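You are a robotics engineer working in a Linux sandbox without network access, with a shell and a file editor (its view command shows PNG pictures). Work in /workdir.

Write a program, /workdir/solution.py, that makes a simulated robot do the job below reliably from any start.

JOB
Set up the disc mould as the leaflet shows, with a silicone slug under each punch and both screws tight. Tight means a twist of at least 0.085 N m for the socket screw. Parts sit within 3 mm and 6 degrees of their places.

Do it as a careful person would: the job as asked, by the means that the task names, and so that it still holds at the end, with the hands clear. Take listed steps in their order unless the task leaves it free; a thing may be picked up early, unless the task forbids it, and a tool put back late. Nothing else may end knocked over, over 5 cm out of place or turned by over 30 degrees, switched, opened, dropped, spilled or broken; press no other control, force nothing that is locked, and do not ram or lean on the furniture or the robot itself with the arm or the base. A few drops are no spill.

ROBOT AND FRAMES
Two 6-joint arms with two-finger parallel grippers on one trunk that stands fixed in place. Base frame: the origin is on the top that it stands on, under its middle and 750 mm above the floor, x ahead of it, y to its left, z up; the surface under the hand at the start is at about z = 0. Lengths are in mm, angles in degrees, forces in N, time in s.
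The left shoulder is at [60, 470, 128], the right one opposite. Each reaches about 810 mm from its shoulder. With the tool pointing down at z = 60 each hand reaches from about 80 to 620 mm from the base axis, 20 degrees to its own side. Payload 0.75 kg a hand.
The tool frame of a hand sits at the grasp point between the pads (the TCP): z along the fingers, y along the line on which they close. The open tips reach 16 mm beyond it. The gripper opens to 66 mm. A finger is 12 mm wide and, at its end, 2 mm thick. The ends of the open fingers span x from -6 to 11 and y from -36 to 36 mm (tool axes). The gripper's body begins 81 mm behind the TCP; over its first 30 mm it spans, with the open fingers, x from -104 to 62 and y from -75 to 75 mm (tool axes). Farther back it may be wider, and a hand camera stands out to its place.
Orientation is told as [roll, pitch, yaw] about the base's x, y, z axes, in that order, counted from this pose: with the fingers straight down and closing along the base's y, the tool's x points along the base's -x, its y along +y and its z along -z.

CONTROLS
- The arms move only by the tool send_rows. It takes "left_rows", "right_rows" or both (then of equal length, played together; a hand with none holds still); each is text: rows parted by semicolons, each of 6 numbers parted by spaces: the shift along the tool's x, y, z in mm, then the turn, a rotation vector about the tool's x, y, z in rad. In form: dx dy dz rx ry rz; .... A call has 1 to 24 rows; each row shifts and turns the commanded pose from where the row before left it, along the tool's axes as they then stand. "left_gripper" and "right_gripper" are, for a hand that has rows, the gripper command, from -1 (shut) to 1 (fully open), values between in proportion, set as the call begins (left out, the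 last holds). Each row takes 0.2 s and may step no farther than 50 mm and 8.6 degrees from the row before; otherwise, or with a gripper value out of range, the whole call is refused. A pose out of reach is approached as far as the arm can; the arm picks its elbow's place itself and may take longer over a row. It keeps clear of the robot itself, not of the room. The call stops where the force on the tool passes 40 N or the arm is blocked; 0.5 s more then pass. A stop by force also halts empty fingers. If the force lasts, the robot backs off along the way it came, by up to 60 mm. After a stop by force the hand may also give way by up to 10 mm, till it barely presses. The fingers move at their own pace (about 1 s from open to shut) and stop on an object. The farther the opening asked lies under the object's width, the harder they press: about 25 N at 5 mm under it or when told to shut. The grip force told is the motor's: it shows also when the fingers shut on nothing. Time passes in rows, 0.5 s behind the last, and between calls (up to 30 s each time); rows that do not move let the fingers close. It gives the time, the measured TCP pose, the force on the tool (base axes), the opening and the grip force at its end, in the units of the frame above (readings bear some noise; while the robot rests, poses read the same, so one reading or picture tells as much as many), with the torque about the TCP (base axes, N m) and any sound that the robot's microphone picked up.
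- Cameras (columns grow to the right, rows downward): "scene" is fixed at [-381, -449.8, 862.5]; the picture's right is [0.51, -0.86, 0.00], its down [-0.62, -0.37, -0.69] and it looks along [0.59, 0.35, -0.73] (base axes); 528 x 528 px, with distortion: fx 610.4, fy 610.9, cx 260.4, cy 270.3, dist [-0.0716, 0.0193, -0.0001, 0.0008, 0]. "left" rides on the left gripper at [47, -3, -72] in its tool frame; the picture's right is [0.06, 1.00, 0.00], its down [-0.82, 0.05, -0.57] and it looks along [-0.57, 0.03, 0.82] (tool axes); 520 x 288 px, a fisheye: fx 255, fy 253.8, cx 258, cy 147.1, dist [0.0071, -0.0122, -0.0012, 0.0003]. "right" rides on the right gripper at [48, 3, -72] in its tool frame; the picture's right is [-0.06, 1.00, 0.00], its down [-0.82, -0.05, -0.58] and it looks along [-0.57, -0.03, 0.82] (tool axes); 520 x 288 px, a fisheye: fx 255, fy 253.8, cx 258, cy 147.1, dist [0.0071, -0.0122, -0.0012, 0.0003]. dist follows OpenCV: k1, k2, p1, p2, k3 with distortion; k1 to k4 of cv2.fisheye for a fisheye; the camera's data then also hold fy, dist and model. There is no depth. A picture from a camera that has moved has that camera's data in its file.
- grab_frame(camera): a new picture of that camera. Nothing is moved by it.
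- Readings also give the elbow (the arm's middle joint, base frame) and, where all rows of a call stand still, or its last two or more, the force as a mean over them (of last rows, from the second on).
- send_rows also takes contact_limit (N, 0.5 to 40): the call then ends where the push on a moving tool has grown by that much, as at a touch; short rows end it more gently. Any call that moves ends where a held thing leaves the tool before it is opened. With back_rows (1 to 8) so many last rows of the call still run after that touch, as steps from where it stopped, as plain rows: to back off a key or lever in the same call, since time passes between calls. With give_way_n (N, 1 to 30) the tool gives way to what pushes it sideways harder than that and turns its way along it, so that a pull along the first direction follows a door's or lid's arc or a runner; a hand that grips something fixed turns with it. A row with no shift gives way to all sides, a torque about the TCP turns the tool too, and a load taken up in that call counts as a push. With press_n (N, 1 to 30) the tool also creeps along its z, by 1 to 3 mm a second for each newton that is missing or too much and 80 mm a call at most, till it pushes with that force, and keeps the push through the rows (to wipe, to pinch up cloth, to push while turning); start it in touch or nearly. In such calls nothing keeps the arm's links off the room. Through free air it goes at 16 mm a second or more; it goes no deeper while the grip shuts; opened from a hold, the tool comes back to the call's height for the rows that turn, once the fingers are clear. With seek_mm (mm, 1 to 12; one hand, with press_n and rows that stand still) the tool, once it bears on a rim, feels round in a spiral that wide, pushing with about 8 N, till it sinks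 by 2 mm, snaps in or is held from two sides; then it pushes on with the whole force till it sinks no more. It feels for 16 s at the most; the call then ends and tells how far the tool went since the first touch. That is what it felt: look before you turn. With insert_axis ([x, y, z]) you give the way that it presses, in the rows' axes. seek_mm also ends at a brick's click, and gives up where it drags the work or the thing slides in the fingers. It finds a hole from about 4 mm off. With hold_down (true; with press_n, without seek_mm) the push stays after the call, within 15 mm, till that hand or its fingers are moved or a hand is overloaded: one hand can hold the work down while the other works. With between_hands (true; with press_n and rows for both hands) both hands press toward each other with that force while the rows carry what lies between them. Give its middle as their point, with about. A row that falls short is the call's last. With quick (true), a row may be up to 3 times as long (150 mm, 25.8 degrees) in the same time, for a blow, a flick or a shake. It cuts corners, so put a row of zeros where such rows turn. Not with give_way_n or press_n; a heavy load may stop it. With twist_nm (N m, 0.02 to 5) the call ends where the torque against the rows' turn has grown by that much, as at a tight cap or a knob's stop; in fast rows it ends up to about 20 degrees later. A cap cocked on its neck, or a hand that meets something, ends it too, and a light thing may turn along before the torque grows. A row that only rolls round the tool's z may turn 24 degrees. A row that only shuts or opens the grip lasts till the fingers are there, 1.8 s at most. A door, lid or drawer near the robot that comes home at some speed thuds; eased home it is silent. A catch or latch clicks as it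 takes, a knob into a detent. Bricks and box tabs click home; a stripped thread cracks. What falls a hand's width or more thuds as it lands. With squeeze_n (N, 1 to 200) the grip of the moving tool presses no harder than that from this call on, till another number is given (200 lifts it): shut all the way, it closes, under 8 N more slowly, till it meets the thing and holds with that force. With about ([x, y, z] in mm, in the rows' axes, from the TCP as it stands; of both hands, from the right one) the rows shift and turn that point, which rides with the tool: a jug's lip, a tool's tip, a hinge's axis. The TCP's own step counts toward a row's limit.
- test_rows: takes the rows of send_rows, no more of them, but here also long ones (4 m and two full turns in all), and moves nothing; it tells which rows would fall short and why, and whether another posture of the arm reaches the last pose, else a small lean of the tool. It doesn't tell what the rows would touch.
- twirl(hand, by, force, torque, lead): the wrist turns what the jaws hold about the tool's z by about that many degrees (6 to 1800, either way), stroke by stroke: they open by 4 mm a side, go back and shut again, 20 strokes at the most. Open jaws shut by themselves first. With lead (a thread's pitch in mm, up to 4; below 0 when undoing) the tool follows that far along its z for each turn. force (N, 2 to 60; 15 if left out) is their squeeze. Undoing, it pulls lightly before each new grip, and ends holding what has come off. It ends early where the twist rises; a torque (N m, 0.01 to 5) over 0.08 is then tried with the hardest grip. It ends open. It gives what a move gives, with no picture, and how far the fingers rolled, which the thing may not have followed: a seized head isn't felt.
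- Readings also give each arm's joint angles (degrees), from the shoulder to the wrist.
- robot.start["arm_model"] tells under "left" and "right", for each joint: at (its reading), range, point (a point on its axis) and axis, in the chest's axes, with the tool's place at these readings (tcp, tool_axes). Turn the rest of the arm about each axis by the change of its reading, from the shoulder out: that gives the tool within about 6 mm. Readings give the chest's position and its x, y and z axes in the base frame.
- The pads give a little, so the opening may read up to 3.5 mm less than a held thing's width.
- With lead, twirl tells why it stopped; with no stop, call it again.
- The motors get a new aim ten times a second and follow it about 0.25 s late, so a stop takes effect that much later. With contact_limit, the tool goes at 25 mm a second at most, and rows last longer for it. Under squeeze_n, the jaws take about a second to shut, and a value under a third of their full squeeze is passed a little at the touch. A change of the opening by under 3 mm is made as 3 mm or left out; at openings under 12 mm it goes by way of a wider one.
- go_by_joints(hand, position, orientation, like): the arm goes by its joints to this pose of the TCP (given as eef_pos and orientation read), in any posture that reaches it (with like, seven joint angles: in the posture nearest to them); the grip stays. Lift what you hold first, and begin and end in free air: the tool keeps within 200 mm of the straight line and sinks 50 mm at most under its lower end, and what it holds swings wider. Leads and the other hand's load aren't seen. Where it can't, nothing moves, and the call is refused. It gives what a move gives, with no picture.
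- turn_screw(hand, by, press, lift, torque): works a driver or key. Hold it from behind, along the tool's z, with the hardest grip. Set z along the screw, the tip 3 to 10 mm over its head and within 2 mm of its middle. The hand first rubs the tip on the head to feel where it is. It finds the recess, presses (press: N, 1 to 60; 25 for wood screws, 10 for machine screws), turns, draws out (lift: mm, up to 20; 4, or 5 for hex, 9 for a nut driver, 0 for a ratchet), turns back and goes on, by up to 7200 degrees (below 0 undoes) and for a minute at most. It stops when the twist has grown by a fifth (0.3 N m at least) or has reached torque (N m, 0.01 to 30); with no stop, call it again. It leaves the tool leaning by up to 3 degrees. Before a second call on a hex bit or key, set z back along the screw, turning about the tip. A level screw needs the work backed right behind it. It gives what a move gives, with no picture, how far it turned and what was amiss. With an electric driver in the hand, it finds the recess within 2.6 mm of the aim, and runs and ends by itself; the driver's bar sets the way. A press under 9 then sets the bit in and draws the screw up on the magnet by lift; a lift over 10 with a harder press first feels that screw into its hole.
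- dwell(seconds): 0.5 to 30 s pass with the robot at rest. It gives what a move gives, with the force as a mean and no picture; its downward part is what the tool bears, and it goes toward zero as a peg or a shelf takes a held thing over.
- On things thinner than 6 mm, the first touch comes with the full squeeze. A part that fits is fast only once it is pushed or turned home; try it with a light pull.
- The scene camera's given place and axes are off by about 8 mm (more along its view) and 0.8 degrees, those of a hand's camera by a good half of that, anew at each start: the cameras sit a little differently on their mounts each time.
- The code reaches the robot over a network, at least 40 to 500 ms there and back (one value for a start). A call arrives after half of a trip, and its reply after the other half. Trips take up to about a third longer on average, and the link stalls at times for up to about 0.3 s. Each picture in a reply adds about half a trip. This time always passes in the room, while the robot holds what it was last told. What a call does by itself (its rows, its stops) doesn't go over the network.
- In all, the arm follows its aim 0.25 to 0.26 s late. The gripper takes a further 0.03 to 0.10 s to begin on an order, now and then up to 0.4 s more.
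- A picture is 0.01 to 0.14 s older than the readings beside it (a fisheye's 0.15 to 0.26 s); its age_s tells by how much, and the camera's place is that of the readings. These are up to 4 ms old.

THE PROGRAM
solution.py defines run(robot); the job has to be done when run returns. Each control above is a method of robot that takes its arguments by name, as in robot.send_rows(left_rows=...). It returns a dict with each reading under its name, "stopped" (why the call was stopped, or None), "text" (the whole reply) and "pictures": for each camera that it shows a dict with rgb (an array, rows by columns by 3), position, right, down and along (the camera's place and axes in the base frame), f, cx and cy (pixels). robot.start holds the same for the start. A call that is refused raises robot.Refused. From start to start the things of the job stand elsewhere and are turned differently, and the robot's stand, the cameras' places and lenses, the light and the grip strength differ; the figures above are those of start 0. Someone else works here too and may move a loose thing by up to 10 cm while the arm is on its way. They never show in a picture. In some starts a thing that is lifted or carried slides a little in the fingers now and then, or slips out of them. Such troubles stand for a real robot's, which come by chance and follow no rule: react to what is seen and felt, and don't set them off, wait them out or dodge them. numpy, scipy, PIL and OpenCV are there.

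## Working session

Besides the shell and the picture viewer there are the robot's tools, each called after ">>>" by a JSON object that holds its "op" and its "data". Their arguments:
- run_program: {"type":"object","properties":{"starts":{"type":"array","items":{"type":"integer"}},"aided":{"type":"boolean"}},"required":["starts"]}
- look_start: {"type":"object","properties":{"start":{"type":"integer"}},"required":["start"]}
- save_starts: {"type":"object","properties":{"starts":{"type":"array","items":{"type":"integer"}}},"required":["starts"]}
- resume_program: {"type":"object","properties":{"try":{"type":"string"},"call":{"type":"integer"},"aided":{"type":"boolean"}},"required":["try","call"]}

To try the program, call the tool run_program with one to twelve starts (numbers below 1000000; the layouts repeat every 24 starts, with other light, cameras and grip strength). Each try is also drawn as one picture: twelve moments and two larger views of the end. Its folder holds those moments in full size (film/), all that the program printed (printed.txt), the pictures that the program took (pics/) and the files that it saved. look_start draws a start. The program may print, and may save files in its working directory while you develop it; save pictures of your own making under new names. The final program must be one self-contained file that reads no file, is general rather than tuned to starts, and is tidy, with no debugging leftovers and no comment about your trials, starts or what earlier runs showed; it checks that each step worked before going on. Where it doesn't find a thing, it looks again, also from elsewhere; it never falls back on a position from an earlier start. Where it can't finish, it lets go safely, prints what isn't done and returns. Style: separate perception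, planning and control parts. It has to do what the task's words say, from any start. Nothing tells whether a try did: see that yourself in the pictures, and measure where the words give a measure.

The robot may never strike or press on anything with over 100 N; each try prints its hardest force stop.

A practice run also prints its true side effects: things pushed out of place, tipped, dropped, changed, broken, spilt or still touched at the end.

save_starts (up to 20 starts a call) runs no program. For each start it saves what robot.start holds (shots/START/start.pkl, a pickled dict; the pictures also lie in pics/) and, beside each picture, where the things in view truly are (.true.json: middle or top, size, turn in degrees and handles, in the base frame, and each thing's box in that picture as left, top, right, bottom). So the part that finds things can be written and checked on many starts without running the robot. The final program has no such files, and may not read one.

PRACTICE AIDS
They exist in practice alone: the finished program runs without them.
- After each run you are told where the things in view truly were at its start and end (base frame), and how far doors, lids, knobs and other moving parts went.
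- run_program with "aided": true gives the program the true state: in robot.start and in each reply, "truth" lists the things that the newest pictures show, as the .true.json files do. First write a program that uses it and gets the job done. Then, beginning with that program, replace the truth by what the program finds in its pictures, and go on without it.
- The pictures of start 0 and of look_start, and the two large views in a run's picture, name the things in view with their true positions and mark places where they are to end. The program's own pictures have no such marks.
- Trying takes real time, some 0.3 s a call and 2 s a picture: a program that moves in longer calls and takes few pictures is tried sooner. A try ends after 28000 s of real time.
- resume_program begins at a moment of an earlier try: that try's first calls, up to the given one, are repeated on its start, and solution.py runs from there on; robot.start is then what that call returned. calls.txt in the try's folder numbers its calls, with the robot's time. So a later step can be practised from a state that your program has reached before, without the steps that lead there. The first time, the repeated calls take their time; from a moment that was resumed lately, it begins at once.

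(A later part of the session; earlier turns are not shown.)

```bash
cd /workdir && cat src/22_calib.py src/24_find.py src/26_bench.py
```

```text
# ======================================================================================================
# Perception: where the hands truly are
# ======================================================================================================

MOUNT_SPREAD = ((4.0, 3.5, 5.5), 0.45)
READING_SPREAD = spread(0.35, 0.12)


def fit_mount(pictures, tool_camera):
    """The camera's true pose on the gripper and its covariance, from the fingers in its pictures."""
    covariance, guess, fingers = spread(*MOUNT_SPREAD), inv(tool_camera), Fingers(pictures[0].opening)
    blend = copy.copy(pictures[0])
    blend.rgb = np.mean([picture.rgb for picture in pictures], axis=0)
    starts = [pose(shift) for shift in itertools.product(range(-12, 13, 4), range(-10, 11, 4), (-10, 0, 10))]
    best = fit_around(blend, fingers, guess, covariance, starts, COARSE)
    if best.score < 0.5:
        raise Trouble("the hand camera does not show the fingers")
    fits = [fit_shape(picture, fingers, guess, covariance, start=best.pose) for picture in pictures]
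    best = max(fits, key=lambda fit: fit.score)
    fits = [fit for fit in fits if fit.score > 0.9 * best.score]
    step = np.mean([step_of(inv(best.pose) @ fit.pose) for fit in fits], axis=0)
    return inv(best.pose @ step_pose(step)), inv(inv(covariance) + 2 * best.information)


@dataclass
class Sighting:
    """A flat part on the bench, as one picture shows it."""
    side: str
    joints: np.ndarray
    fit: Fit
    landmark: Thing


class Calibration:
    """Turns joint readings into true poses. It learns the arms' errors from flat parts seen from several places.

    Per arm it estimates six joint offsets, the sag of shoulder and elbow, and a small step of the camera's mount.
    """

    SIZE = 14

    def __init__(self, arms):
        self.arms = arms
        self.errors = {side: np.zeros(self.SIZE) for side in arms}
        self.mounts, self.priors = {}, {}
        self.sightings = []

    def set_mount(self, side, tool_camera, covariance):
        self.mounts[side] = tool_camera
        prior = np.diag(np.r_[1.2, 0.8, 0.8, 3.0, 1.5, 2.0, 0.5, 0.5, np.ones(6)] ** 2)
        prior[8:, 8:] = covariance
        self.priors[side] = inv(prior)

    def mount(self, side):
        return step_pose(self.errors[side][8:]) @ self.mounts[side]

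    def error_map(self, side, joints):
        """The joints' errors per unit of the first eight estimated values."""
        _, points, _ = self.arms[side].chain(joints)
        levers = [norm((points[4] - points[k])[:2]) / 300 - typical for k, typical in ((1, 1.3), (2, 0.9))]
        return np.c_[np.eye(6), np.eye(6)[:, 1:3] * levers]

    def offset(self, side, joints):
        return self.error_map(side, joints) @ self.errors[side][:8]

    def tool(self, side, joints):
        """The true pose of the tool at these joint readings."""
        return self.arms[side].tool(joints + self.offset(side, joints))

    def camera(self, picture):
        return self.tool(picture.side, picture.joints) @ self.mount(picture.side)

    def joints(self, side, tool):
        """The joint readings at which the tool truly has this pose."""
        true = self.arms[side].joints(tool)
        return true - self.offset(side, true - self.offset(side, true))

    def add(self, picture, fit, landmark):
        self.sightings.append(Sighting(picture.side, picture.joints, fit, landmark))
        for _ in range(2):
            self.improve()

    def improve(self):
        """One Gauss-Newton step on the arms' errors and the landmarks' places."""
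        landmarks = list({id(s.landmark): s.landmark for s in self.sightings}.values())
        first = {side: k * self.SIZE for k, side in enumerate(self.arms)}
        base = self.SIZE * len(self.arms)
        size = base + 3 * len(landmarks)
        normal, pull = 1e-6 * np.eye(size), np.zeros(size)
        for side, prior in self.priors.items():
            own = slice(first[side], first[side] + self.SIZE)
            normal[own, own] += prior
            pull[own] -= prior @ self.errors[side]
        for sighting in self.sightings:
            side, error_map = sighting.side, self.error_map(sighting.side, sighting.joints)
            true = sighting.joints + error_map @ self.errors[side][:8]
            tool_part = self.mount(side) @ sighting.fit.pose
            seen = self.arms[side].tool(true) @ tool_part
            miss = step_of(inv(sighting.landmark.pose) @ seen)
            slopes = np.zeros((6, size))
            by_joints = np.kron(np.eye(2), seen[:3, :3].T) @ self.arms[side].jacobian(true, seen[:3, 3])
            slopes[:, first[side]:first[side] + self.SIZE] = np.c_[by_joints @ error_map, adjoint(inv(tool_part))]
            at = base + 3 * landmarks.index(sighting.landmark)
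            slopes[(0, 1, 5), (at, at + 1, at + 2)] = -1
            weight = inv(inv(sighting.fit.information + inv(spread(50, 20))) + spread_in(inv(tool_part), READING_SPREAD))
            weight /= 1 + miss @ weight @ miss / 60 * (len(self.sightings) > 6)
            normal += slopes.T @ weight @ slopes
            pull -= slopes.T @ weight @ miss
        step = np.linalg.solve(normal, pull)
        for side in self.arms:
            self.errors[side] += step[first[side]:first[side] + self.SIZE]
        for landmark, (x, y, yaw) in zip(landmarks, step[base:].reshape(-1, 3)):
            landmark.pose = landmark.pose @ flat_pose(x, y, np.degrees(yaw))


# ======================================================================================================
# Perception: finding things anywhere in a picture
# ======================================================================================================

BENCH_LOW, BENCH_HIGH = np.array([-130.0, -560.0]), np.array([520.0, 560.0])


def tints(rgb):
    """Red against green, blue against green (both logarithmic), and green."""
    logs = np.log(np.maximum(rgb, 0) + 8)
    return logs[..., 0] - logs[..., 1], logs[..., 2] - logs[..., 1], rgb[..., 1]


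def has_colour(rgb, colour):
    red, blue, green = tints(rgb)
    neutral = (np.abs(red) < 0.13) & (np.abs(blue) < 0.16)
    return {"mat": (red < -0.09) & (blue < 0.1),
            "steel": neutral & (green > 45),
            "white": neutral & (green > 115),
            "red": red > 0.3,
            "blue": (red < -0.25) & (blue > 0.08),
            "brass": (red > -0.06) & ((blue < -0.25) | (green > 235)),
            "beige": (red > -0.06) & (red < 0.3) & (blue < 0.0) & (green > 70),
            "black": (np.abs(red) < 0.25) & (np.abs(blue) < 0.3)}[colour]


class Overhead:
    """A picture redrawn as a map of one level over the bench. Rows run along x and columns along y."""

    def __init__(self, picture, camera, level, cell):
        reach = 1.7 * (camera[2, 3] - level)
        low, high = np.maximum(camera[:2, 3] - reach, BENCH_LOW), np.minimum(camera[:2, 3] + reach, BENCH_HIGH)
        x, y = np.meshgrid(*[np.arange(a, max(b, a + 20), cell) for a, b in zip(low, high)], indexing="ij")
        self.cell, self.points = cell, np.dstack([x, y, np.full(x.shape, level)])
        pixels = picture.project(carry(inv(camera), self.points))
        self.rgb = picture.sample(pixels)
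        self.valid = picture.shows(pixels) & (norm(self.points[..., :2] - camera[:2, 3], axis=2) < reach)

    def edge_field(self, blur):
        """Edges as vectors of doubled angle and of length up to one, so that light and dark may be either way."""
        along_x, along_y = (cv2.Sobel(self.rgb, -1, *order, scale=0.125) for order in ((0, 1), (1, 0)))
        xx, xy, yy = ((a * b).sum(2) for a, b in ((along_x, along_x), (along_x, along_y), (along_y, along_y)))
        weight = cv2.erode(self.valid.astype(np.float32), np.ones((3, 3))) / (xx + yy + 6.0 ** 2)
        return [cv2.GaussianBlur(part * weight, (0, 0), blur) for part in (xx - yy, 2 * xy)]

    def matches(self, shape, count, blur=0.7):
        """The upright poses at which the edges of the shape's top match best."""
        field_parts, valid = self.edge_field(blur), self.valid.astype(np.float32)
        points, tangents = shape.top_edges()
        half = int(norm(points[:, :2], axis=1).max() / self.cell) + 2
        best, best_yaw = np.zeros(valid.shape, np.float32), np.zeros(valid.shape)
        for yaw in np.arange(0.0, 360.0 if shape is BOLSTER else 180.0, 4.0) if isinstance(shape, Block) else [0.0]:
            cells = np.round(carry(flat_pose(0, 0, yaw), points)[:, :2] / self.cell).astype(int) + half
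            doubled = 2 * (np.arctan2(tangents[:, 1], tangents[:, 0]) + np.radians(yaw + 90))
            sums = []
            for image, weights in zip([*field_parts, valid], (np.cos(doubled), np.sin(doubled), 1.0)):
                kernel = np.zeros((2 * half + 1, 2 * half + 1), np.float32)
                np.add.at(kernel, tuple(cells.T), weights)
                sums.append(cv2.filter2D(image, -1, kernel / len(points), borderType=cv2.BORDER_CONSTANT))
            score = (sums[0] + sums[1]) / np.maximum(sums[2], 0.7)
            best, best_yaw = np.maximum(best, score), np.where(score > best, yaw, best_yaw)
        peaks = np.argwhere((best > 0.22) & (best == cv2.dilate(best, np.ones((7, 7)))))
        peaks = sorted(map(tuple, peaks), key=lambda peak: -best[peak])[:count]
        return [flat_pose(*self.points[peak][:2], best_yaw[peak], self.points[peak][2] - shape.height) for peak in peaks]


def colour_share(picture, points, colour, blockers=()):
    """The share of these points, given in the camera's frame, that show a colour; None if too few are in sight."""
    pixels = picture.project(points)
    seen = picture.shows(pixels) & ~hidden_by(blockers, points, np.zeros(3))
    return has_colour(picture.sample(pixels[seen][None]), colour).mean() if seen.sum() > 5 else None


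def looks_like(picture, shape, camera_part, blockers):
    """Whether the top has the shape's colour, with the mat around it."""
    own = colour_share(picture, carry(camera_part, shape.face()), shape.colour, blockers)
    around = colour_share(picture, carry(camera_part, shape.surround(9)), "mat", [*blockers, Thing(shape, camera_part)])
    return own is not None and own > 0.55 and (around is None or around > 0.45)


def find_loose(picture, camera, shape, others, rough=False):
    """Fits of all things of one shape that stand on the mat, the best first. Rough is for an uncalibrated arm."""
    flat = isinstance(shape, Block)
    cell = 2.5 if flat else float(np.clip((camera[2, 3] - shape.height) / 220, 0.7, 1.3))
    blockers, found = [other.seen_from(camera) for other in others], []
    for guess in Overhead(picture, camera, shape.height, cell).matches(shape, 5 if flat else 14):
        taken = others + [Thing(shape, camera @ fit.pose) for fit in found]
        if any(thing.shape.distance(carry(inv(thing.pose), guess[None, :3, 3] + 5 * UP))[0] < 7 for thing in taken):
            continue
        guess = inv(camera) @ guess
        if not looks_like(picture, shape, guess, blockers):
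            continue
        covariance = spread_in(inv(guess), spread(9, 3)) if rough else spread((3, 3, 1.5), (0.4, 0.4, 3))
        starts = [pose(), flat_pose(0, 0, 180)] if shape is BOLSTER else [pose()]
        fit = max((fit_around(picture, shape, guess @ start, covariance, star(4, 4) if rough else [pose()],
                              COARSE if flat else FINE, blockers) for start in starts), key=lambda fit: fit.score)
        if fit.score > (0.72 if flat else 0.58) and fit.seen > 0.5 and looks_like(picture, shape, fit.pose, blockers):
            found.append(fit)
    return sorted(found, key=lambda fit: -fit.score)


def paper_rim(picture, camera, others):
    """Points of the bench at which, going ahead, the mat gives way to paper."""
    view = Overhead(picture, camera, 0.0, 3.0)
    paper, mat = (has_colour(view.rgb, colour) & view.valid for colour in ("white", "mat"))
    paper |= has_colour(view.rgb, "beige") & (view.rgb[..., 1] > 170) & view.valid
    rim = np.roll(paper, -1, 0) & paper & ~np.roll(paper, 1, 0) & (np.roll(mat, 2, 0) | np.roll(mat, 4, 0))
    points = view.points[rim & (view.points[..., 0] > 180)]
    for thing in others:
        own = inv(thing.pose)
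        points = points[~thing.shape.hides(carry(own, points), carry(own, camera[:3, 3]), 9.0)]
    return points


def fit_leaflet(rim):
    """The leaflet on its stand, which leans back from the longest straight part of the rim; None if there is none."""
    best = (25, None, None)
    for yaw in np.arange(-50.0, 50.0, 1.5):
        points = carry(flat_pose(0, 0, -yaw), rim)
        counts = np.convolve(np.bincount(np.clip(points[:, 0] / 3, 0, 400).astype(int), minlength=4), np.ones(4), "same")
        if counts.max() > best[0]:
            best = (counts.max(), yaw, points[np.abs(points[:, 0] - 3 * counts.argmax()) < 8])
    _, yaw, points = best
    if yaw is None:
        return None
    first, last = np.percentile(points[:, 1], (1, 99))
    width = max(last - first, 2 * LEAFLET_WIDTH - (last - first)) + 30
    foot = flat_pose(0, 0, yaw) @ pose((np.median(points[:, 0]), (first + last) / 2, 0))
    return Thing(Block("leaflet", "white", 80.0, width, LEAFLET_HEIGHT),
                 foot @ pose(rotation=turn((0, np.radians(LEAFLET_LEAN), 0))) @ pose((40, 0, 0)))


# ======================================================================================================
# Perception: what lies where
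# ======================================================================================================

HELD_SPREAD = spread((0.7, 0.3, 0.5), (0.8, 2.0, 1))
SLID_SPREAD = spread((3.0, 0.5, 4.0), (2, 8, 3))
SLIDES = [step_pose((x, 0, z, 0, np.radians(pivot), 0)) for x in (-4, 0, 4) for z in (-3, 0, 3, 7) for pivot in (-10, 0, 10)]


@dataclass(eq=False)
class Holder(Thing):
    """The mould or the rack, with what stands in it. Members are in its frame, and the first is its own body."""
    members: list

    @property
    def whole(self):
        return Stack(tuple(self.members))


@dataclass(eq=False)
class Held(Thing):
    """A thing in the tool's frame. Fits start from its anchor, so that their errors do not add up."""
    anchor: np.ndarray
    planned: np.ndarray


def upright(matrix, level=None):
    return flat_pose(*matrix[:2, 3], yaw_of(matrix), matrix[2, 3] if level is None else level)


def within(picture, camera, thing):
    """The share of a thing's top that lies in the picture, and not too far off."""
    points = carry(inv(camera) @ thing.pose, thing.shape.face())
    return np.mean(picture.shows(picture.project(points)) & (norm(points, axis=1) < 420))


class Bench:
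    """The things on the bench, as the pictures have shown them."""

    def __init__(self, calibration):
        self.calibration = calibration
        self.mould = self.rack = self.leaflet = self.key = None
        self.racked = [Thing(RACK, pose()), *(Thing(shape, pose((x, 0, z))) for shape, x, z in RACK_SLOTS)]
        self.loose = []

    def things(self, without=None):
        """Everything that is known, in the base frame."""
        joined = [Thing(member.shape, holder.pose @ member.pose) for holder in (self.mould, self.rack) if holder
                  for member in holder.members if without not in (holder, member)]
        return joined + [thing for thing in (*self.loose, self.leaflet) if thing and thing is not without]

    def blockers(self, camera, without=None):
        return [thing.seen_from(camera) for thing in (*self.things(without), *MAST)]

    def pose_of(self, part):
        return self.rack.pose @ part.pose if part in self.racked else part.pose

    def spares(self, shape):
        return [part for part in self.loose + (self.racked if self.rack else []) if part.shape is shape]

    def forget(self, part):
        (self.racked if part in self.racked else self.loose).remove(part)

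    def fits_of(self, thing, pictures):
        """For each picture that should show a thing, its fit there."""
        pairs = []
        for picture in pictures:
            camera = self.calibration.camera(picture)
            if within(picture, camera, thing) > 0.4:
                blockers = self.blockers(camera, thing)
                fit = fit_around(picture, thing.whole if isinstance(thing, Holder) else thing.shape, inv(camera) @ thing.pose,
                                 spread((4, 4, 2), (0.6, 0.6, 2)), star(4, 3), COARSE[1:], blockers)
                if not looks_like(picture, thing.shape, fit.pose, blockers):
                    fit.score = min(fit.score, 0.3)
                pairs += [(picture, fit)] * bool(fit.seen > 0.3)
        return pairs

    def candidates(self, shape, pictures):
        """Things of one shape that are not known yet, those that most pictures agree on first."""
        found = []
        for picture in pictures:
            camera = self.calibration.camera(picture)
            for fit in find_loose(picture, camera, shape, [*self.things(), *MAST]):
                seen = upright(camera @ fit.pose, 0.0)
                found += ([Holder(RACK, seen @ flat_pose(0, 0, half), self.racked) for half in (0, 180)] if shape is RACK
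                          else [Thing(shape, seen)])
        distinct = [a for k, a in enumerate(found)
                    if not any(norm(pose_gap(a.pose, b.pose) * (1, 1, 1, 9, 9, 9)) < 5 for b in found[:k])]
        support = {thing: sum(fit.seen ** 2 * (fit.score - 0.5) for _, fit in self.fits_of(thing, pictures))
                   for thing in distinct}
        ranked = []
        for thing in sorted(distinct, key=lambda thing: -support[thing]):
            if support[thing] > 0.04 and all(norm(thing.place - other.place) > 18 for other in ranked):
                ranked.append(thing)
        note('cands', shape.name, [(t.place[:2].round().tolist(), round(float(support[t]), 2)) for t in ranked])  #DEV
        return ranked

    def learn_from(self, thing, pictures):
        """Calibrates the arms on a flat thing."""
        for picture, fit in self.fits_of(thing, pictures):
            if fit.score > (0.6 if thing is self.rack else 0.75) and fit.seen > 0.45:
                self.calibration.add(picture, fit, thing)

    def find_mould(self, pictures):
        """Finds the bolster with arms that are not calibrated yet, and takes a first calibration from it."""
        sightings = [(picture, fit) for picture in pictures
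                     for fit in find_loose(picture, self.calibration.camera(picture), BOLSTER, list(MAST), rough=True)]
        sightings.sort(key=lambda pair: -pair[1].seen * (pair[1].score - 0.65))
        mould, chosen = None, {}
        for picture, fit in sightings:
            seen = upright(self.calibration.camera(picture) @ fit.pose, 0.0)
            note('bolster', picture.side, '%.2f %.2f' % (fit.score, fit.seen), seen[:2, 3], round(yaw_of(seen)))  #DEV
            mould = mould or Holder(BOLSTER, seen, [Thing(BOLSTER, pose())])
            if abs(wrap(yaw_of(seen) - yaw_of(mould.pose))) < 15 and norm(seen[:3, 3] - mould.place) < 70:
                chosen.setdefault(picture.side, (picture, fit))
        if len(chosen) < len(self.calibration.arms):
            return False
        self.mould = mould
        for picture, fit in chosen.values():
            self.calibration.add(picture, fit, mould)
        return True

    def find_mould_again(self, pictures):
        """Finds the mould, with all that is in it, by its uppermost plate."""
        plate = [member for member in self.mould.members if isinstance(member.shape, Block)][-1]
        best = (0.08, None)
        for picture in pictures:
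            camera = self.calibration.camera(picture)
            for guess in Overhead(picture, camera, plate.place[2] + plate.shape.height, 2.5).matches(plate.shape, 2):
                for half in (0, 180):
                    fit = fit_shape(picture, self.mould.whole, inv(camera) @ guess @ flat_pose(0, 0, half) @ inv(plate.pose),
                                    spread((4, 4, 2), (0.6, 0.6, 3)), COARSE[1:])
                    best = max(best, (fit.seen * (fit.score - 0.6), camera @ fit.pose), key=lambda option: option[0])
        if best[1] is not None:
            self.mould.pose = upright(best[1], 0.0)
        return best[1] is not None

    def find_leaflet(self, pictures):
        self.leaflet = None
        self.leaflet = fit_leaflet(np.vstack([paper_rim(p, self.calibration.camera(p), self.things()) for p in pictures]))

    def find_rack(self, pictures):
        self.rack = None
        self.rack = next(iter(self.candidates(RACK, pictures)), None)

    def find_key(self, pictures):
        for stand in self.candidates(KEY_STAND, pictures)[:1]:
            self.key = Thing(KEY_ROOM, stand.pose)

    def find_parts(self, shape, count, pictures):
        """Drops the loose things of a shape that the pictures show to be gone, and makes up their number."""
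        for thing in [thing for thing in self.loose if thing.shape is shape]:
            fits = self.fits_of(thing, pictures)
            if fits and max(fit.score for _, fit in fits) < 0.5:
                self.loose.remove(thing)
        missing = count - len(self.spares(shape))
        if missing > 0:
            self.loose += self.candidates(shape, pictures)[:missing]

    def see_holder(self, picture, holder, blockers=(), guess=None):
        """The pose at which a picture shows the mould or the rack; None if it is not near its place.

        Its known place follows if it has been pushed.
        """
        camera = self.calibration.camera(picture)
        guess = inv(camera) @ (holder.pose if guess is None else guess)
        fit = fit_around(picture, holder.whole, guess, spread((2, 2, 2.5), (0.35, 0.35, 0.5)),
                         [pose(UP * z) for z in (0, -3, 3)], COARSE[2:], blockers)
        if fit.score < 0.6 and fit.seen > 0.12:
            fit = fit_around(picture, holder.whole, guess, spread((5, 5, 2.5), (0.35, 0.35, 2.5)), star(7), COARSE, blockers)
        note('  group %s %.2f %.2f' % (holder.shape.name, fit.score, fit.seen), step_of(inv(guess) @ fit.pose) * DEG)  #DEV
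        if fit.score < 0.55 or fit.seen < 0.12:
            return None
        seen = camera @ fit.pose
        if norm(pose_gap(seen, holder.pose) * (1, 1, 0, 0, 0, 80)) > 2.5:
            holder.pose = upright(seen, 0.0)
        return seen

    def see_member(self, picture, mould, member, blockers=(), rise=0.2):
        """The fit, in the mould's frame, of a part that is in it. It may stand higher by about rise."""
        camera_mould = inv(self.calibration.camera(picture)) @ mould
        others = [*blockers, *(Thing(m.shape, camera_mould @ m.pose) for m in self.mould.members if m is not member)]
        fit = fit_around(picture, member.shape, camera_mould @ member.pose, spread((0.4, 0.4, rise), (rise / 4, rise / 4, 0.5)),
                         [pose(UP * z) for z in np.arange(0, 3 * rise, 3)], FINE[1:], others)
        fit.pose = inv(camera_mould) @ fit.pose
        return fit

    def see_spare(self, picture, part, guess=None):
        """Where a picture shows a part that is still to be set in; None if it is not near its place or the guess."""
        camera, reach = self.calibration.camera(picture), 6.0 if guess is None else 2.0
        if guess is None and part in self.racked:
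            rack = self.see_holder(picture, self.rack)
            if rack is not None:
                guess, reach = upright(rack @ part.pose), 2.0
        guess = self.pose_of(part) if guess is None else guess
        blockers, flat = self.blockers(camera, part), isinstance(part.shape, Block)
        fit = fit_around(picture, part.shape, inv(camera) @ guess, spread((reach, reach, 2 if flat else 0.3), (0.3, 0.3, 3)),
                         star(reach), COARSE if reach > 3 else FINE, blockers)
        note('  spare %s %.2f %.2f' % (part.shape.name, fit.score, fit.seen), (camera @ fit.pose)[:3, 3] - guess[:3, 3])  #DEV
        share = colour_share(picture, carry(fit.pose, part.shape.face()), part.shape.colour, blockers)
        if fit.score < (0.4 if part in self.racked else 0.5) or share is None or share < 0.4:
            return None
        return upright(camera @ fit.pose)

    def see_held(self, picture, held):
        """Updates a held part's pose in the tool's frame. Returns the fit's score."""
        mount = self.calibration.mount(picture.side)
        guess, pinch = inv(mount) @ held.anchor, inv(held.anchor) @ pose(PINCH)
        fit = fit_shape(picture, held.shape, guess, spread_in(pinch, HELD_SPREAD), FINE[1:])
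        slid = fit_around(picture, held.shape, guess, spread_in(pinch, SLID_SPREAD),
                          [pinch @ slide @ inv(pinch) for slide in SLIDES])
        note('  held %.2f %.2f' % (fit.score, fit.seen), step_of(inv(pinch) @ inv(guess) @ fit.pose @ pinch) * DEG, 'slid %.2f' % slid.score, step_of(inv(pinch) @ inv(guess) @ slid.pose @ pinch) * DEG, picture.opening)  #DEV
        if slid.score > fit.score + (0.3 if held.shape is SLUG else 0.18):
            fit, held.anchor = slid, mount @ slid.pose
        held.pose = mount @ fit.pose
        return fit.score
```

```bash
cd /workdir && cat src/30_kin.py src/32_plan.py src/50_hand.py
```

```text
# ======================================================================================================
# Planning: kinematics
# ======================================================================================================

SIDES = ("left", "right")
WAIST, SHOULDER, ELBOW, FOREARM, PITCH, ROLL = np.eye(6)


class Arm:
    """Kinematics of one arm. Joints, in degrees: waist, shoulder, elbow, forearm roll, wrist pitch, wrist roll."""

    UPPER = np.array([59.55, 0.0, 300.0])
    FOREARM = 300.0
    HAND = 199.7
    LOW = np.array([-170.0, -100.0, 22.0, -100.0, 12.0, -171.0])
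    HIGH = np.array([170.0, 66.0, 165.0, 100.0, 122.0, 171.0])

    def __init__(self, side):
        self.sign = 1 if side == "right" else -1
        self.shoulder = np.array([60.0, -470.0 * self.sign, 128.0])

    def chain(self, joints):
        """The joints' axes, a point on each, and the tool's pose."""
        s = self.sign
        local_axes = ((0, 0, s), (0, 1, 0), (0, 1, 0), (s, 0, 0), (0, 1, 0), (s, 0, 0))
        links = ((0, 0, 0), self.UPPER, (self.FOREARM, 0, 0), (0, 0, 0), (0, 0, 0), (self.HAND, 0, 0))
        rotation, point, axes, points = np.eye(3), self.shoulder, [], []
        for angle, axis, link in zip(np.radians(joints - np.array([0, 0, 90, 0, 0, 0])), local_axes, links):
            axes.append(rotation @ axis)
            points.append(point)
            rotation = rotation @ turn(np.multiply(axis, angle))
            point = point + rotation @ link
        return np.array(axes), np.array(points), pose(point, rotation @ turn((0, np.pi / 2, 0)))

    def tool(self, joints):
        return self.chain(joints)[2]

    def jacobian(self, joints, point=None):
        """Shift of a point on the tool and turn of the tool, per degree of each joint."""
        axes, points, tool = self.chain(joints)
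        point = tool[:3, 3] if point is None else point
        return np.radians(np.vstack([np.cross(axes, point - points).T, axes.T]))

    def joints(self, tool):
        """Joints for a tool pose, with the elbow up and the wrist bent down; stretched where out of reach."""
        wrist = tool[:3, 3] - self.HAND * tool[:3, 2] - self.shoulder
        azimuth = np.arctan2(wrist[1], wrist[0])
        upper, span = norm(self.UPPER), norm(wrist)
        at_shoulder = np.arccos(np.clip((upper ** 2 + span ** 2 - self.FOREARM ** 2) / (2 * upper * span), -1, 1))
        at_elbow = np.arccos(np.clip((upper ** 2 + self.FOREARM ** 2 - span ** 2) / (2 * upper * self.FOREARM), -1, 1))
        crank = np.arctan2(self.UPPER[0], self.UPPER[2])
        shoulder = np.pi / 2 - np.arcsin(wrist[2] / span) - at_shoulder - crank
        elbow = np.pi - at_elbow + crank
        forearm = turn(UP * azimuth) @ turn((0, shoulder + elbow - np.pi / 2, 0))
        m = forearm.T @ tool[:3, :3] @ turn((0, -np.pi / 2, 0))
        wrist_joints = (self.sign * np.arctan2(m[1, 0], -m[2, 0]), np.arccos(np.clip(m[0, 0], -1, 1)),
                        self.sign * np.arctan2(m[0, 1], m[0, 2]))
        return np.degrees(np.r_[self.sign * azimuth, shoulder, elbow, wrist_joints])

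    def margin(self, joints):
        """Degrees to the nearest joint limit."""
        return min((joints - self.LOW).min(), (self.HIGH - joints).min())

    def overhang(self, joints):
        """How far the top of the upper arm leans out behind the shoulder, away from the bench's middle."""
        return -self.UPPER[2] * np.sin(np.radians(joints[1])) * np.sin(np.radians(joints[0]))

    def between(self, start, end, pace=38.0):
        """Joints on the way from start to end, near enough to each other for one row each, slower at both ends."""
        samples = [self.tool(start + (end - start) * share) for share in np.linspace(0, 1, 5)]
        gaps = np.array([pose_gap(a, b) for a, b in zip(samples, samples[1:])])
        count = int(4 * max(norm(gaps[:, :3], axis=1).max(), 290 * norm(gaps[:, 3:], axis=1).max()) / pace) + 1
        shares = np.r_[0.4, np.arange(1, count), count - 0.4, count] / count
        return [start + (end - start) * share for share in shares]


def tool_at(place, heading, lean=0.0):
    """The tool's pose with its camera facing this way, and its fingers leaning forward; in degrees."""
    return pose(place, turn(UP * np.radians(heading)) @ turn((0, -np.radians(lean), 0)) @ TOOL_DOWN)


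# ======================================================================================================
# Planning: clearances and paths
# ======================================================================================================

# Balls (x, y, z, radius) that cover the gripper, in the tool's frame; a finger's y counts from the half opening.
FINGER_BALLS = np.array([(0.5, 1, 14.5, 1.8), (6.5, 1, 14.5, 1.8), (-1, 2.5, 8, 3), (7, 2.5, 8, 3), (-3, 4.5, 0, 4.5),
                         (7, 4.5, 0, 4.5), (-5, 7, -10, 7), (8, 7, -10, 7), (-9, 11, -25, 11), (8, 11, -25, 11),
                         (-12, 13, -45, 16), (12, 13, -45, 16), (0, 13, -62, 20)], float)
BODY_BALLS = np.array([(0, y, -85, 26) for y in (-62, -31, 0, 31, 62)]
                      + [(x, y, z, 30) for x, z in ((-95, -117), (-68, -122)) for y in (-10, 10)]
                      + [(-35, 0, -115, 32), (48, 0, -82, 19), (0, 0, -120, 40), (0, 0, -160, 40), (0, 0, -200, 42)], float)
LINK_RADIUS = 38.0
MOST_OVERHANG = {"left": 150.0, "right": 48.0}

MAST = (Thing(Round("mast", "grey", ((51.0, 0.0, 42.0), (37.0, 42.0, 102.0))), pose()),
        Thing(Round("pole", "grey", ((21.0, 0.0, 600.0),)), pose((-3, 0, 95), turn((0, np.radians(-18), 0)))))
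ARM_FOOT = Round("arm's foot", "black", ((100.0, 0.0, 20.0), (58.0, 20.0, 85.0), (45.0, 85.0, 150.0)))


class Space:
    """The room that one hand has among obstacles, with its fingers so far open and perhaps a thing in them."""

    def __init__(self, side, obstacles, opening, held=None):
        self.side, self.arm = side, Arm(side)
        self.obstacles = [*obstacles, *MAST, Thing(ARM_FOOT, pose(self.arm.shoulder * (1, 1, 0)))]
        fingers = FINGER_BALLS + (0, opening / 2, 0, 0)
        self.balls = np.vstack([fingers, fingers * (1, -1, 1, 1), BODY_BALLS])
        if held is not None:
            skin = carry(held.pose, held.shape.skin())
            self.balls = np.vstack([self.balls, np.c_[skin, np.full(len(skin), 4.0)]])

    def clearance(self, postures):
        """For each posture, the least gap to anything. Past a joint limit it is below zero."""
        centres, limits = [], []
        for joints in postures:
            _, points, tool = self.arm.chain(joints)
            forearm = points[2] + np.linspace(0, 0.85, 6)[:, None] * (points[4] - points[2])
            centres.append(np.vstack([carry(tool, self.balls[:, :3]), forearm]))
            limits.append(min(5 * self.arm.margin(joints), MOST_OVERHANG[self.side] - self.arm.overhang(joints)))
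        centres, radii = np.array(centres), np.r_[self.balls[:, 3], np.full(6, LINK_RADIUS)]
        gaps = np.where(radii > 10, centres[..., 2], np.inf)
        flat = centres.reshape(-1, 3)
        for thing in self.obstacles:
            gaps = np.minimum(gaps, thing.shape.distance(carry(inv(thing.pose), flat)).reshape(gaps.shape))
        limits = np.array(limits)
        return np.minimum((gaps - radii).min(1), np.where(limits < 0, limits, np.inf))

    def postures(self, tools):
        """Joints for tool poses, and their clearances; out of reach they are far below zero."""
        postures = [self.arm.joints(tool) for tool in tools]
        reached = [norm(pose_gap(self.arm.tool(joints), tool)[:3]) < 0.5 for joints, tool in zip(postures, tools)]
        return np.array(postures), np.where(reached, self.clearance(postures), -100.0)

    def passable(self, start, end, slack):
        """Whether the way keeps its distance; near its ends, as much as these ends have will do."""
        count = int(np.abs((end - start) / (3, 3, 3, 8, 6, 10)).max()) + 3
        gaps = self.clearance(np.linspace(start, end, count))
        steps = np.arange(count)
        return np.all(gaps >= np.minimum(slack, np.minimum(gaps[0] + 2 * steps, gaps[-1] + 2 * steps[::-1]) - 1.5))

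    def stations(self, start, end):
        """Postures that a path from start to end may go by, the shortest detours first."""
        over = [self.arm.joints(shifted(self.arm.tool(joints), shift + UP * rise))
                for joints in (start, (start + end) / 2, end) for rise in (35, 80, 130)
                for shift in [0 * UP, *ring(0, 0, 0, 0.8 * rise, 6)[0]]]
        high = [np.array([waist, shoulder, elbow, 0, pitch, roll])
                for waist in (start[0], (start[0] + end[0]) / 2, end[0], 40, 65)
                for shoulder, elbow, pitch in ((-8, 100, 105), (-8, 85, 110), (5, 85, 100))
                for roll in (start[5], (start[5] + end[5]) / 2, end[5])]
        options = np.array(over + high)
        options = options[self.clearance(options) > 20]
        return sorted(options, key=lambda via: effort(start, via) + effort(via, end))

    def path(self, start, end):
        """Stations in joint space after the start."""
        for slack in (20.0, 8.0):
            if self.passable(start, end, slack):
                return [end]
            stations = self.stations(start, end)
            outward, inward = [], []
            for via in stations:
                leaves, arrives = self.passable(start, via, slack), self.passable(via, end, slack)
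                if leaves and arrives:
                    return [via, end]
                outward += [via] * bool(leaves)
                inward += [via] * bool(arrives)
            for first, second in sorted(itertools.product(outward[:12], inward[:12]), key=lambda pair: effort(*pair)):
                if self.passable(first, second, slack):
                    return [first, second, end]
        raise Trouble(f"the {self.side} arm finds no free way")


def effort(start, end):
    return norm((end - start) * (1, 1, 1, 0.4, 0.5, 0.15))


# ======================================================================================================
# Planning: grasps, strokes and views
# ======================================================================================================

@dataclass(frozen=True)
class Handling:
    """How a kind of part is taken. Heights count from the part's foot."""
    side: str        # the hand that is tried first
    tips: float      # the height at which the fingertips grip
    width: float     # the part's width there
    opening: float   # the fingers' opening while they come down around it
    rise: float      # how far it is lifted straight up
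    squeeze: float = 200.0
    lean: float = 0.0


HANDLING = {
    INSERT: Handling("left", 24.0, 25.0, 44.0, 45.0),
    RETAINER: Handling("left", 3.5, 50.0, 66.0, 50.0),
    PRESS_PLATE: Handling("left", 3.5, 50.0, 66.0, 50.0),
    SCREW: Handling("right", 18.5, 9.5, 26.0, 30.0),
    SLUG: Handling("right", 6.5, 16.5, 34.0, 40.0, squeeze=200.0),
    PUNCH: Handling("right", 15.0, 24.5, 42.0, 40.0),
    PILLAR: Handling("right", 63.0, 12.0, 30.0, 36.0),
    THERMOMETER: Handling("right", 35.0, 30.0, 48.0, 36.0, lean=20.0),
}
LEANS = (0, 8, 16, 24, 32, -8, -16, -24, -32)
HOVER = 26.0
SCREW_HOME, SCREW_PITCH, SCREW_GRIP, TURNING_OPENING = 20.0, 1.0, 21.6, 18.0


@dataclass(frozen=True)
class Seat:
    """A part's place in the bolster's frame, with the heights of its foot at the hole's rim and at home."""
    shape: object
    place: tuple
    rim: float
    home: float
    fall: float = 0.0   # how far above home the fingers have to let go

    def at(self, height):
        return flat_pose(*self.place, 0, height)

    def opens_in(self, member):
        """Whether the hole's rim lies in the top of this member of the mould."""
        rim = carry(inv(member.pose), [(*self.place, self.rim)])
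        return abs(rim[0, 2] - member.shape.height) < 1 and member.shape.distance(rim)[0] < 1


@dataclass(frozen=True)
class Grasp:
    """The heading is counted from the part's own yaw if it is a plate."""
    part: Thing
    side: str
    lean: float
    heading: float

    def tool(self, part_pose):
        own = yaw_of(part_pose) if isinstance(self.part.shape, Block) else 0.0
        return grasp_pose(self.part.shape, part_pose, own + self.heading, self.lean)


def grasp_pose(shape, part, heading, lean):
    """The tool's pose that grips an upright part."""
    return tool_at(part[:3, 3] + UP * HANDLING[shape].tips, heading, lean) @ pose(-PINCH)


def strain(space, tool, rises):
    """How ill a tool pose, and the way up from it, suits the arm; infinite where it will not do."""
    postures, gaps = space.postures([shifted(tool, UP * rise) for rise in rises])
    if gaps.min() < 0.5 or np.abs(np.diff(postures, axis=0)).max() > 60:
        return np.inf
    waist, shoulder, elbow, forearm, pitch, roll = postures[0]
    return (20 / (gaps.min() + 1) + (forearm / 25) ** 2 + abs(roll) / 70 + (max(50 - elbow, 0) / 12) ** 2
            + (max(40 - pitch, 0) / 12) ** 2 + 4 / (1 + min(space.arm.margin(joints) for joints in postures)))


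def seat_strain(side, obstacles, seat, mould, tool_part, turns):
    """The strain and the turn of the easiest way to hold a part, which has this pose in the hand, into its seat."""
    space = Space(side, obstacles, min(HANDLING[seat.shape].width + 8, 66))
    depth, goal = seat.rim - seat.home - seat.fall, mould @ seat.at(seat.home + seat.fall)
    return min((strain(space, goal @ flat_pose(0, 0, angle) @ inv(tool_part), (0, depth + 8, depth + HOVER)), angle)
               for angle in turns)


def turns_for(shape):
    return np.arange(0.0, 360.0, 180.0 if isinstance(shape, Block) else 15.0)


def plan_grasp(bench, seat):
    """The easiest grasp on any spare part that also suits the seat. Keeps off the hex key if it can."""
    shape, handling = seat.shape, HANDLING[seat.shape]
    for side, key in itertools.product(sorted(SIDES, key=lambda side: side != handling.side), (bench.key, None)):
        best = (np.inf, None)
        for lean in sorted(LEANS, key=lambda lean: abs(lean - handling.lean)):
            cost = abs(lean - handling.lean) / 6
            if cost < best[0]:
                cost += seat_strain(side, bench.things(), seat, bench.mould.pose, inv(grasp_pose(shape, pose(), 0, lean)),
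                                    turns_for(shape))[0]
            for part in bench.spares(shape) if cost < best[0] else ():
                space = Space(side, bench.things(without=part) + [key] * bool(key), handling.opening)
                for grasp in (Grasp(part, side, lean, heading) for heading in turns_for(shape)):
                    total = cost + strain(space, grasp.tool(bench.pose_of(part)), (0, 12, HOVER, handling.rise))
                    best = min(best, (total, grasp), key=lambda option: option[0])
        if best[1]:
            return best[1]
    raise Trouble(f"no grasp suits the {shape.name}")


def turning_pose(axis, height, heading):
    """The tool's pose with the fingertips around a screw's head."""
    return tool_at((*axis[:2], height), heading) @ pose((1, 0, 0) - PINCH)


def plan_strokes(obstacles, axis, height, opening):
    """The arm, and the first and the last heading, of the longest clockwise stroke around a screw."""
    options = []
    for side in SIDES:
        space = Space(side, obstacles, opening)
        reach = axis[:2] - space.arm.shoulder[:2]
        headings = np.degrees(np.arctan2(reach[1], reach[0])) + np.arange(-150.0, 151.0, 10.0)
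        postures, low = space.postures([turning_pose(axis, height + 4, heading) for heading in headings])
        _, high = space.postures([turning_pose(axis, height + HOVER, heading) for heading in headings])
        for free, run in itertools.groupby(range(len(headings)), lambda k: low[k] > 3.5 and high[k] > 8):
            run = list(run)
            if free and len(run) > 8:
                spare = max(1, (len(run) - 25) // 2)
                first, last = headings[run[-1 - spare]], headings[run[spare]]
                options.append((first - last - 8 * max(60 - postures[0][2], 0) - norm(reach) / 10, side, first, last))
    if not options:
        raise Trouble("there is no room to turn the screw")
    return max(options)[1:]


PARK = np.array([35.0, -8.0, 100.0, 0.0, 112.0, 0.0])
NEAR_VIEW, FAR_VIEW = np.array([0, -8, 105, 0, 112, 0.0]), np.array([0, 6, 83, 0, 103, 0.0])
SURVEY = {"left": [NEAR_VIEW + WAIST * waist for waist in (35, 62, 87, 112)]
          + [FAR_VIEW + WAIST * waist for waist in (96, 81, 66, 51)],
          "right": [NEAR_VIEW + WAIST * waist for waist in (10, 35, 65, 95)]
          + [FAR_VIEW + WAIST * waist for waist in (90, 74, 58, 42)]}


def views_of(arm, place):
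    """Tool poses that show a place on the bench from near by, and from different sides."""
    reach = place[:2] - arm.shoulder[:2]
    outward, bearing = np.r_[reach / norm(reach), 0], np.degrees(np.arctan2(reach[1], reach[0]))
    return [tool_at(place * (1, 1, 0) - back * outward + height * UP, bearing + aside * arm.sign, lean)
            for aside, back, height, lean in ((0, 60, 140, 0), (-50, 40, 120, 0), (45, 30, 120, 5), (0, 70, 110, 20))]


# ======================================================================================================
# Control: one hand
# ======================================================================================================

class Bump(Trouble):
    """A move was stopped."""


def read_pose(reply, side):
    angles = Rotation.from_euler("xyz", reply[f"{side}_orientation"], degrees=True)
    return pose(reply[f"{side}_eef_pos"], angles.as_matrix() @ TOOL_DOWN)


def rows_text(rows):
    return "; ".join(" ".join(f"{value:.5f}" for value in row) for row in rows)


class Hand:
    """Takes a hand to true poses. Its commands lead the soft joints by their sag and their friction."""

    FRICTION = np.array([0.17, 0.7, 0.33, 0.2, 0.25, 0.2])
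    ROWS_PER_CALL = 24

    def __init__(self, robot, side, calibration):
        self.robot, self.side, self.calibration = robot, side, calibration
        self.arm = calibration.arms[side]
        self.reply = robot.start
        self.command = read_pose(self.reply, side)
        self.heading = np.zeros(6)
        self.trim = np.zeros(6)

    @property
    def joints(self):
        return self.arm.joints(read_pose(self.reply, self.side))

    @property
    def tool(self):
        return self.calibration.tool(self.side, self.joints)

    @property
    def opening(self):
        return self.reply[f"{self.side}_finger_gap"]

    @property
    def force(self):
        return np.array(self.reply[f"{self.side}_ft_force"])

    def lead(self, joints):
        _, points, _ = self.arm.chain(joints)
        reach = norm((points[4] - points[1])[:2]) / 450
        return np.array([0, -0.9 * reach, -0.47, 0, -0.15, 0]) + self.trim + self.FRICTION * self.heading

    def send(self, rows, opening=None, **options):
        """Sends rows. Returns why they were stopped, if they were."""
        if opening is not None:
            options[f"{self.side}_gripper"] = float(np.clip(opening / 33 - 1, -1, 1))
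        for first in range(0, len(rows), self.ROWS_PER_CALL):
            part = rows[first:first + self.ROWS_PER_CALL]
            self.reply = self.robot.send_rows(**{f"{self.side}_rows": rows_text(part)}, **options)
            for row in part:
                self.command = self.command @ step_pose(row)
            if self.reply["stopped"] or "press_n" in options:
                self.command = read_pose(self.reply, self.side)
            if self.reply["stopped"]:
                return self.reply["stopped"]
        return None

    def regain_step(self):
        """Sets the commanded pose anew, since a sum of rows drifts. The hand has to be in free air."""
        self.trim[:], self.heading[:] = 0, 0
        self.command = self.arm.tool(self.joints + self.lead(self.joints))
        angles = Rotation.from_matrix(self.command[:3, :3] @ TOOL_DOWN).as_euler("xyz", degrees=True)
        self.reply = self.robot.go_by_joints(hand=self.side, position=self.command[:3, 3].tolist(),
                                             orientation=angles.tolist(), like=self.reply[f"{self.side}_joint angles"])

    def rows_along(self, path, stretch=1):
        """Rows that take the joint readings along a path."""
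        rows, before, command = [], self.joints, self.command
        for joints in path:
            moves = np.abs(joints - before) > 0.04
            self.heading = np.where(moves, np.sign(joints - before), self.heading)
            before = np.where(moves, joints, before)
            after = self.arm.tool(joints + self.lead(joints))
            step = step_of(inv(command) @ after)
            count = int(max(norm(step[:3]) / 48, norm(step[3:]) / 0.147) / stretch) + 1
            between = [command @ step_pose(step * k / count) for k in range(count + 1)]
            rows += [step_of(inv(a) @ b) for a, b in zip(between, between[1:])]
            command = after
        return rows

    def move(self, rows):
        stopped = self.send(rows)
        if stopped:
            raise Bump(f"the {self.side} arm was stopped: {stopped}")

    def spin(self, path, **options):
        """Follows a path of long rolls. Returns why it was stopped, if it was."""
        return self.send(self.rows_along(path, 3 if options.get("quick") else 1), **options)

    def follow(self, path):
        """Follows a path, and comes to rest."""
        self.move([*self.rows_along(path), np.zeros(6)])

    def swing(self, *stations):
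        """Goes through these joint readings in free air."""
        self.regain_step()
        stations = (self.joints,) + stations
        self.follow([joints for a, b in zip(stations, stations[1:]) for joints in self.arm.between(a, b)])

    def line_to(self, target, pace):
        """Joint readings along the straight way to a true pose, so many mm apart."""
        start = self.tool
        step = step_of(inv(start) @ target)
        count = int(max(norm(step[:3]), 200 * norm(step[3:])) / pace) + 1
        return [self.calibration.joints(self.side, start @ step_pose(step * (k + 1) / count)) for k in range(count)]

    def slide(self, target, pace=12.0):
        self.follow(self.line_to(target, pace))

    def rise(self, height):
        self.slide(shifted(self.tool, UP * height), 8)

    def settle(self, target, tolerance=0.6, point=(0, 0, 0), tries=6):
        """Corrects in free air until a point of the tool is where the true pose puts it. Returns what it misses by."""
        goal = self.calibration.joints(self.side, target)
        for attempt in range(tries + 1):
            miss = norm(carry(self.tool, point) - carry(target, point))
            if miss < tolerance or attempt == tries:
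                return miss
            error = goal - self.joints
            self.trim += np.where(error * self.heading > 0, 0.8, 0.4) * np.clip(error, -0.7, 0.7)
            self.follow([goal])

    def nudge(self, *turns):
        """Turns the joints' commands by these degrees, one row each. The other joints keep theirs, and stay stuck."""
        aim, commands = self.arm.joints(self.command), [self.command]
        for change in turns:
            heading = np.where(np.abs(change) > 1e-6, np.sign(change), self.heading)
            aim = aim + change + 0.8 * self.FRICTION * (heading - self.heading)
            self.heading = heading
            commands.append(self.arm.tool(aim))
        self.move([step_of(inv(a) @ b) for a, b in zip(commands, commands[1:])])

    def set_opening(self, opening, **options):
        self.send(np.zeros((1, 6)), opening, **options)

    def look(self):
        data = self.robot.grab_frame(camera=self.side)["pictures"][self.side]
        picture = Picture(data, self.side, self.joints, self.opening)
        if self.side in self.calibration.mounts:
            picture.mask_fingers(self.calibration.mount(self.side))
        return picture
```

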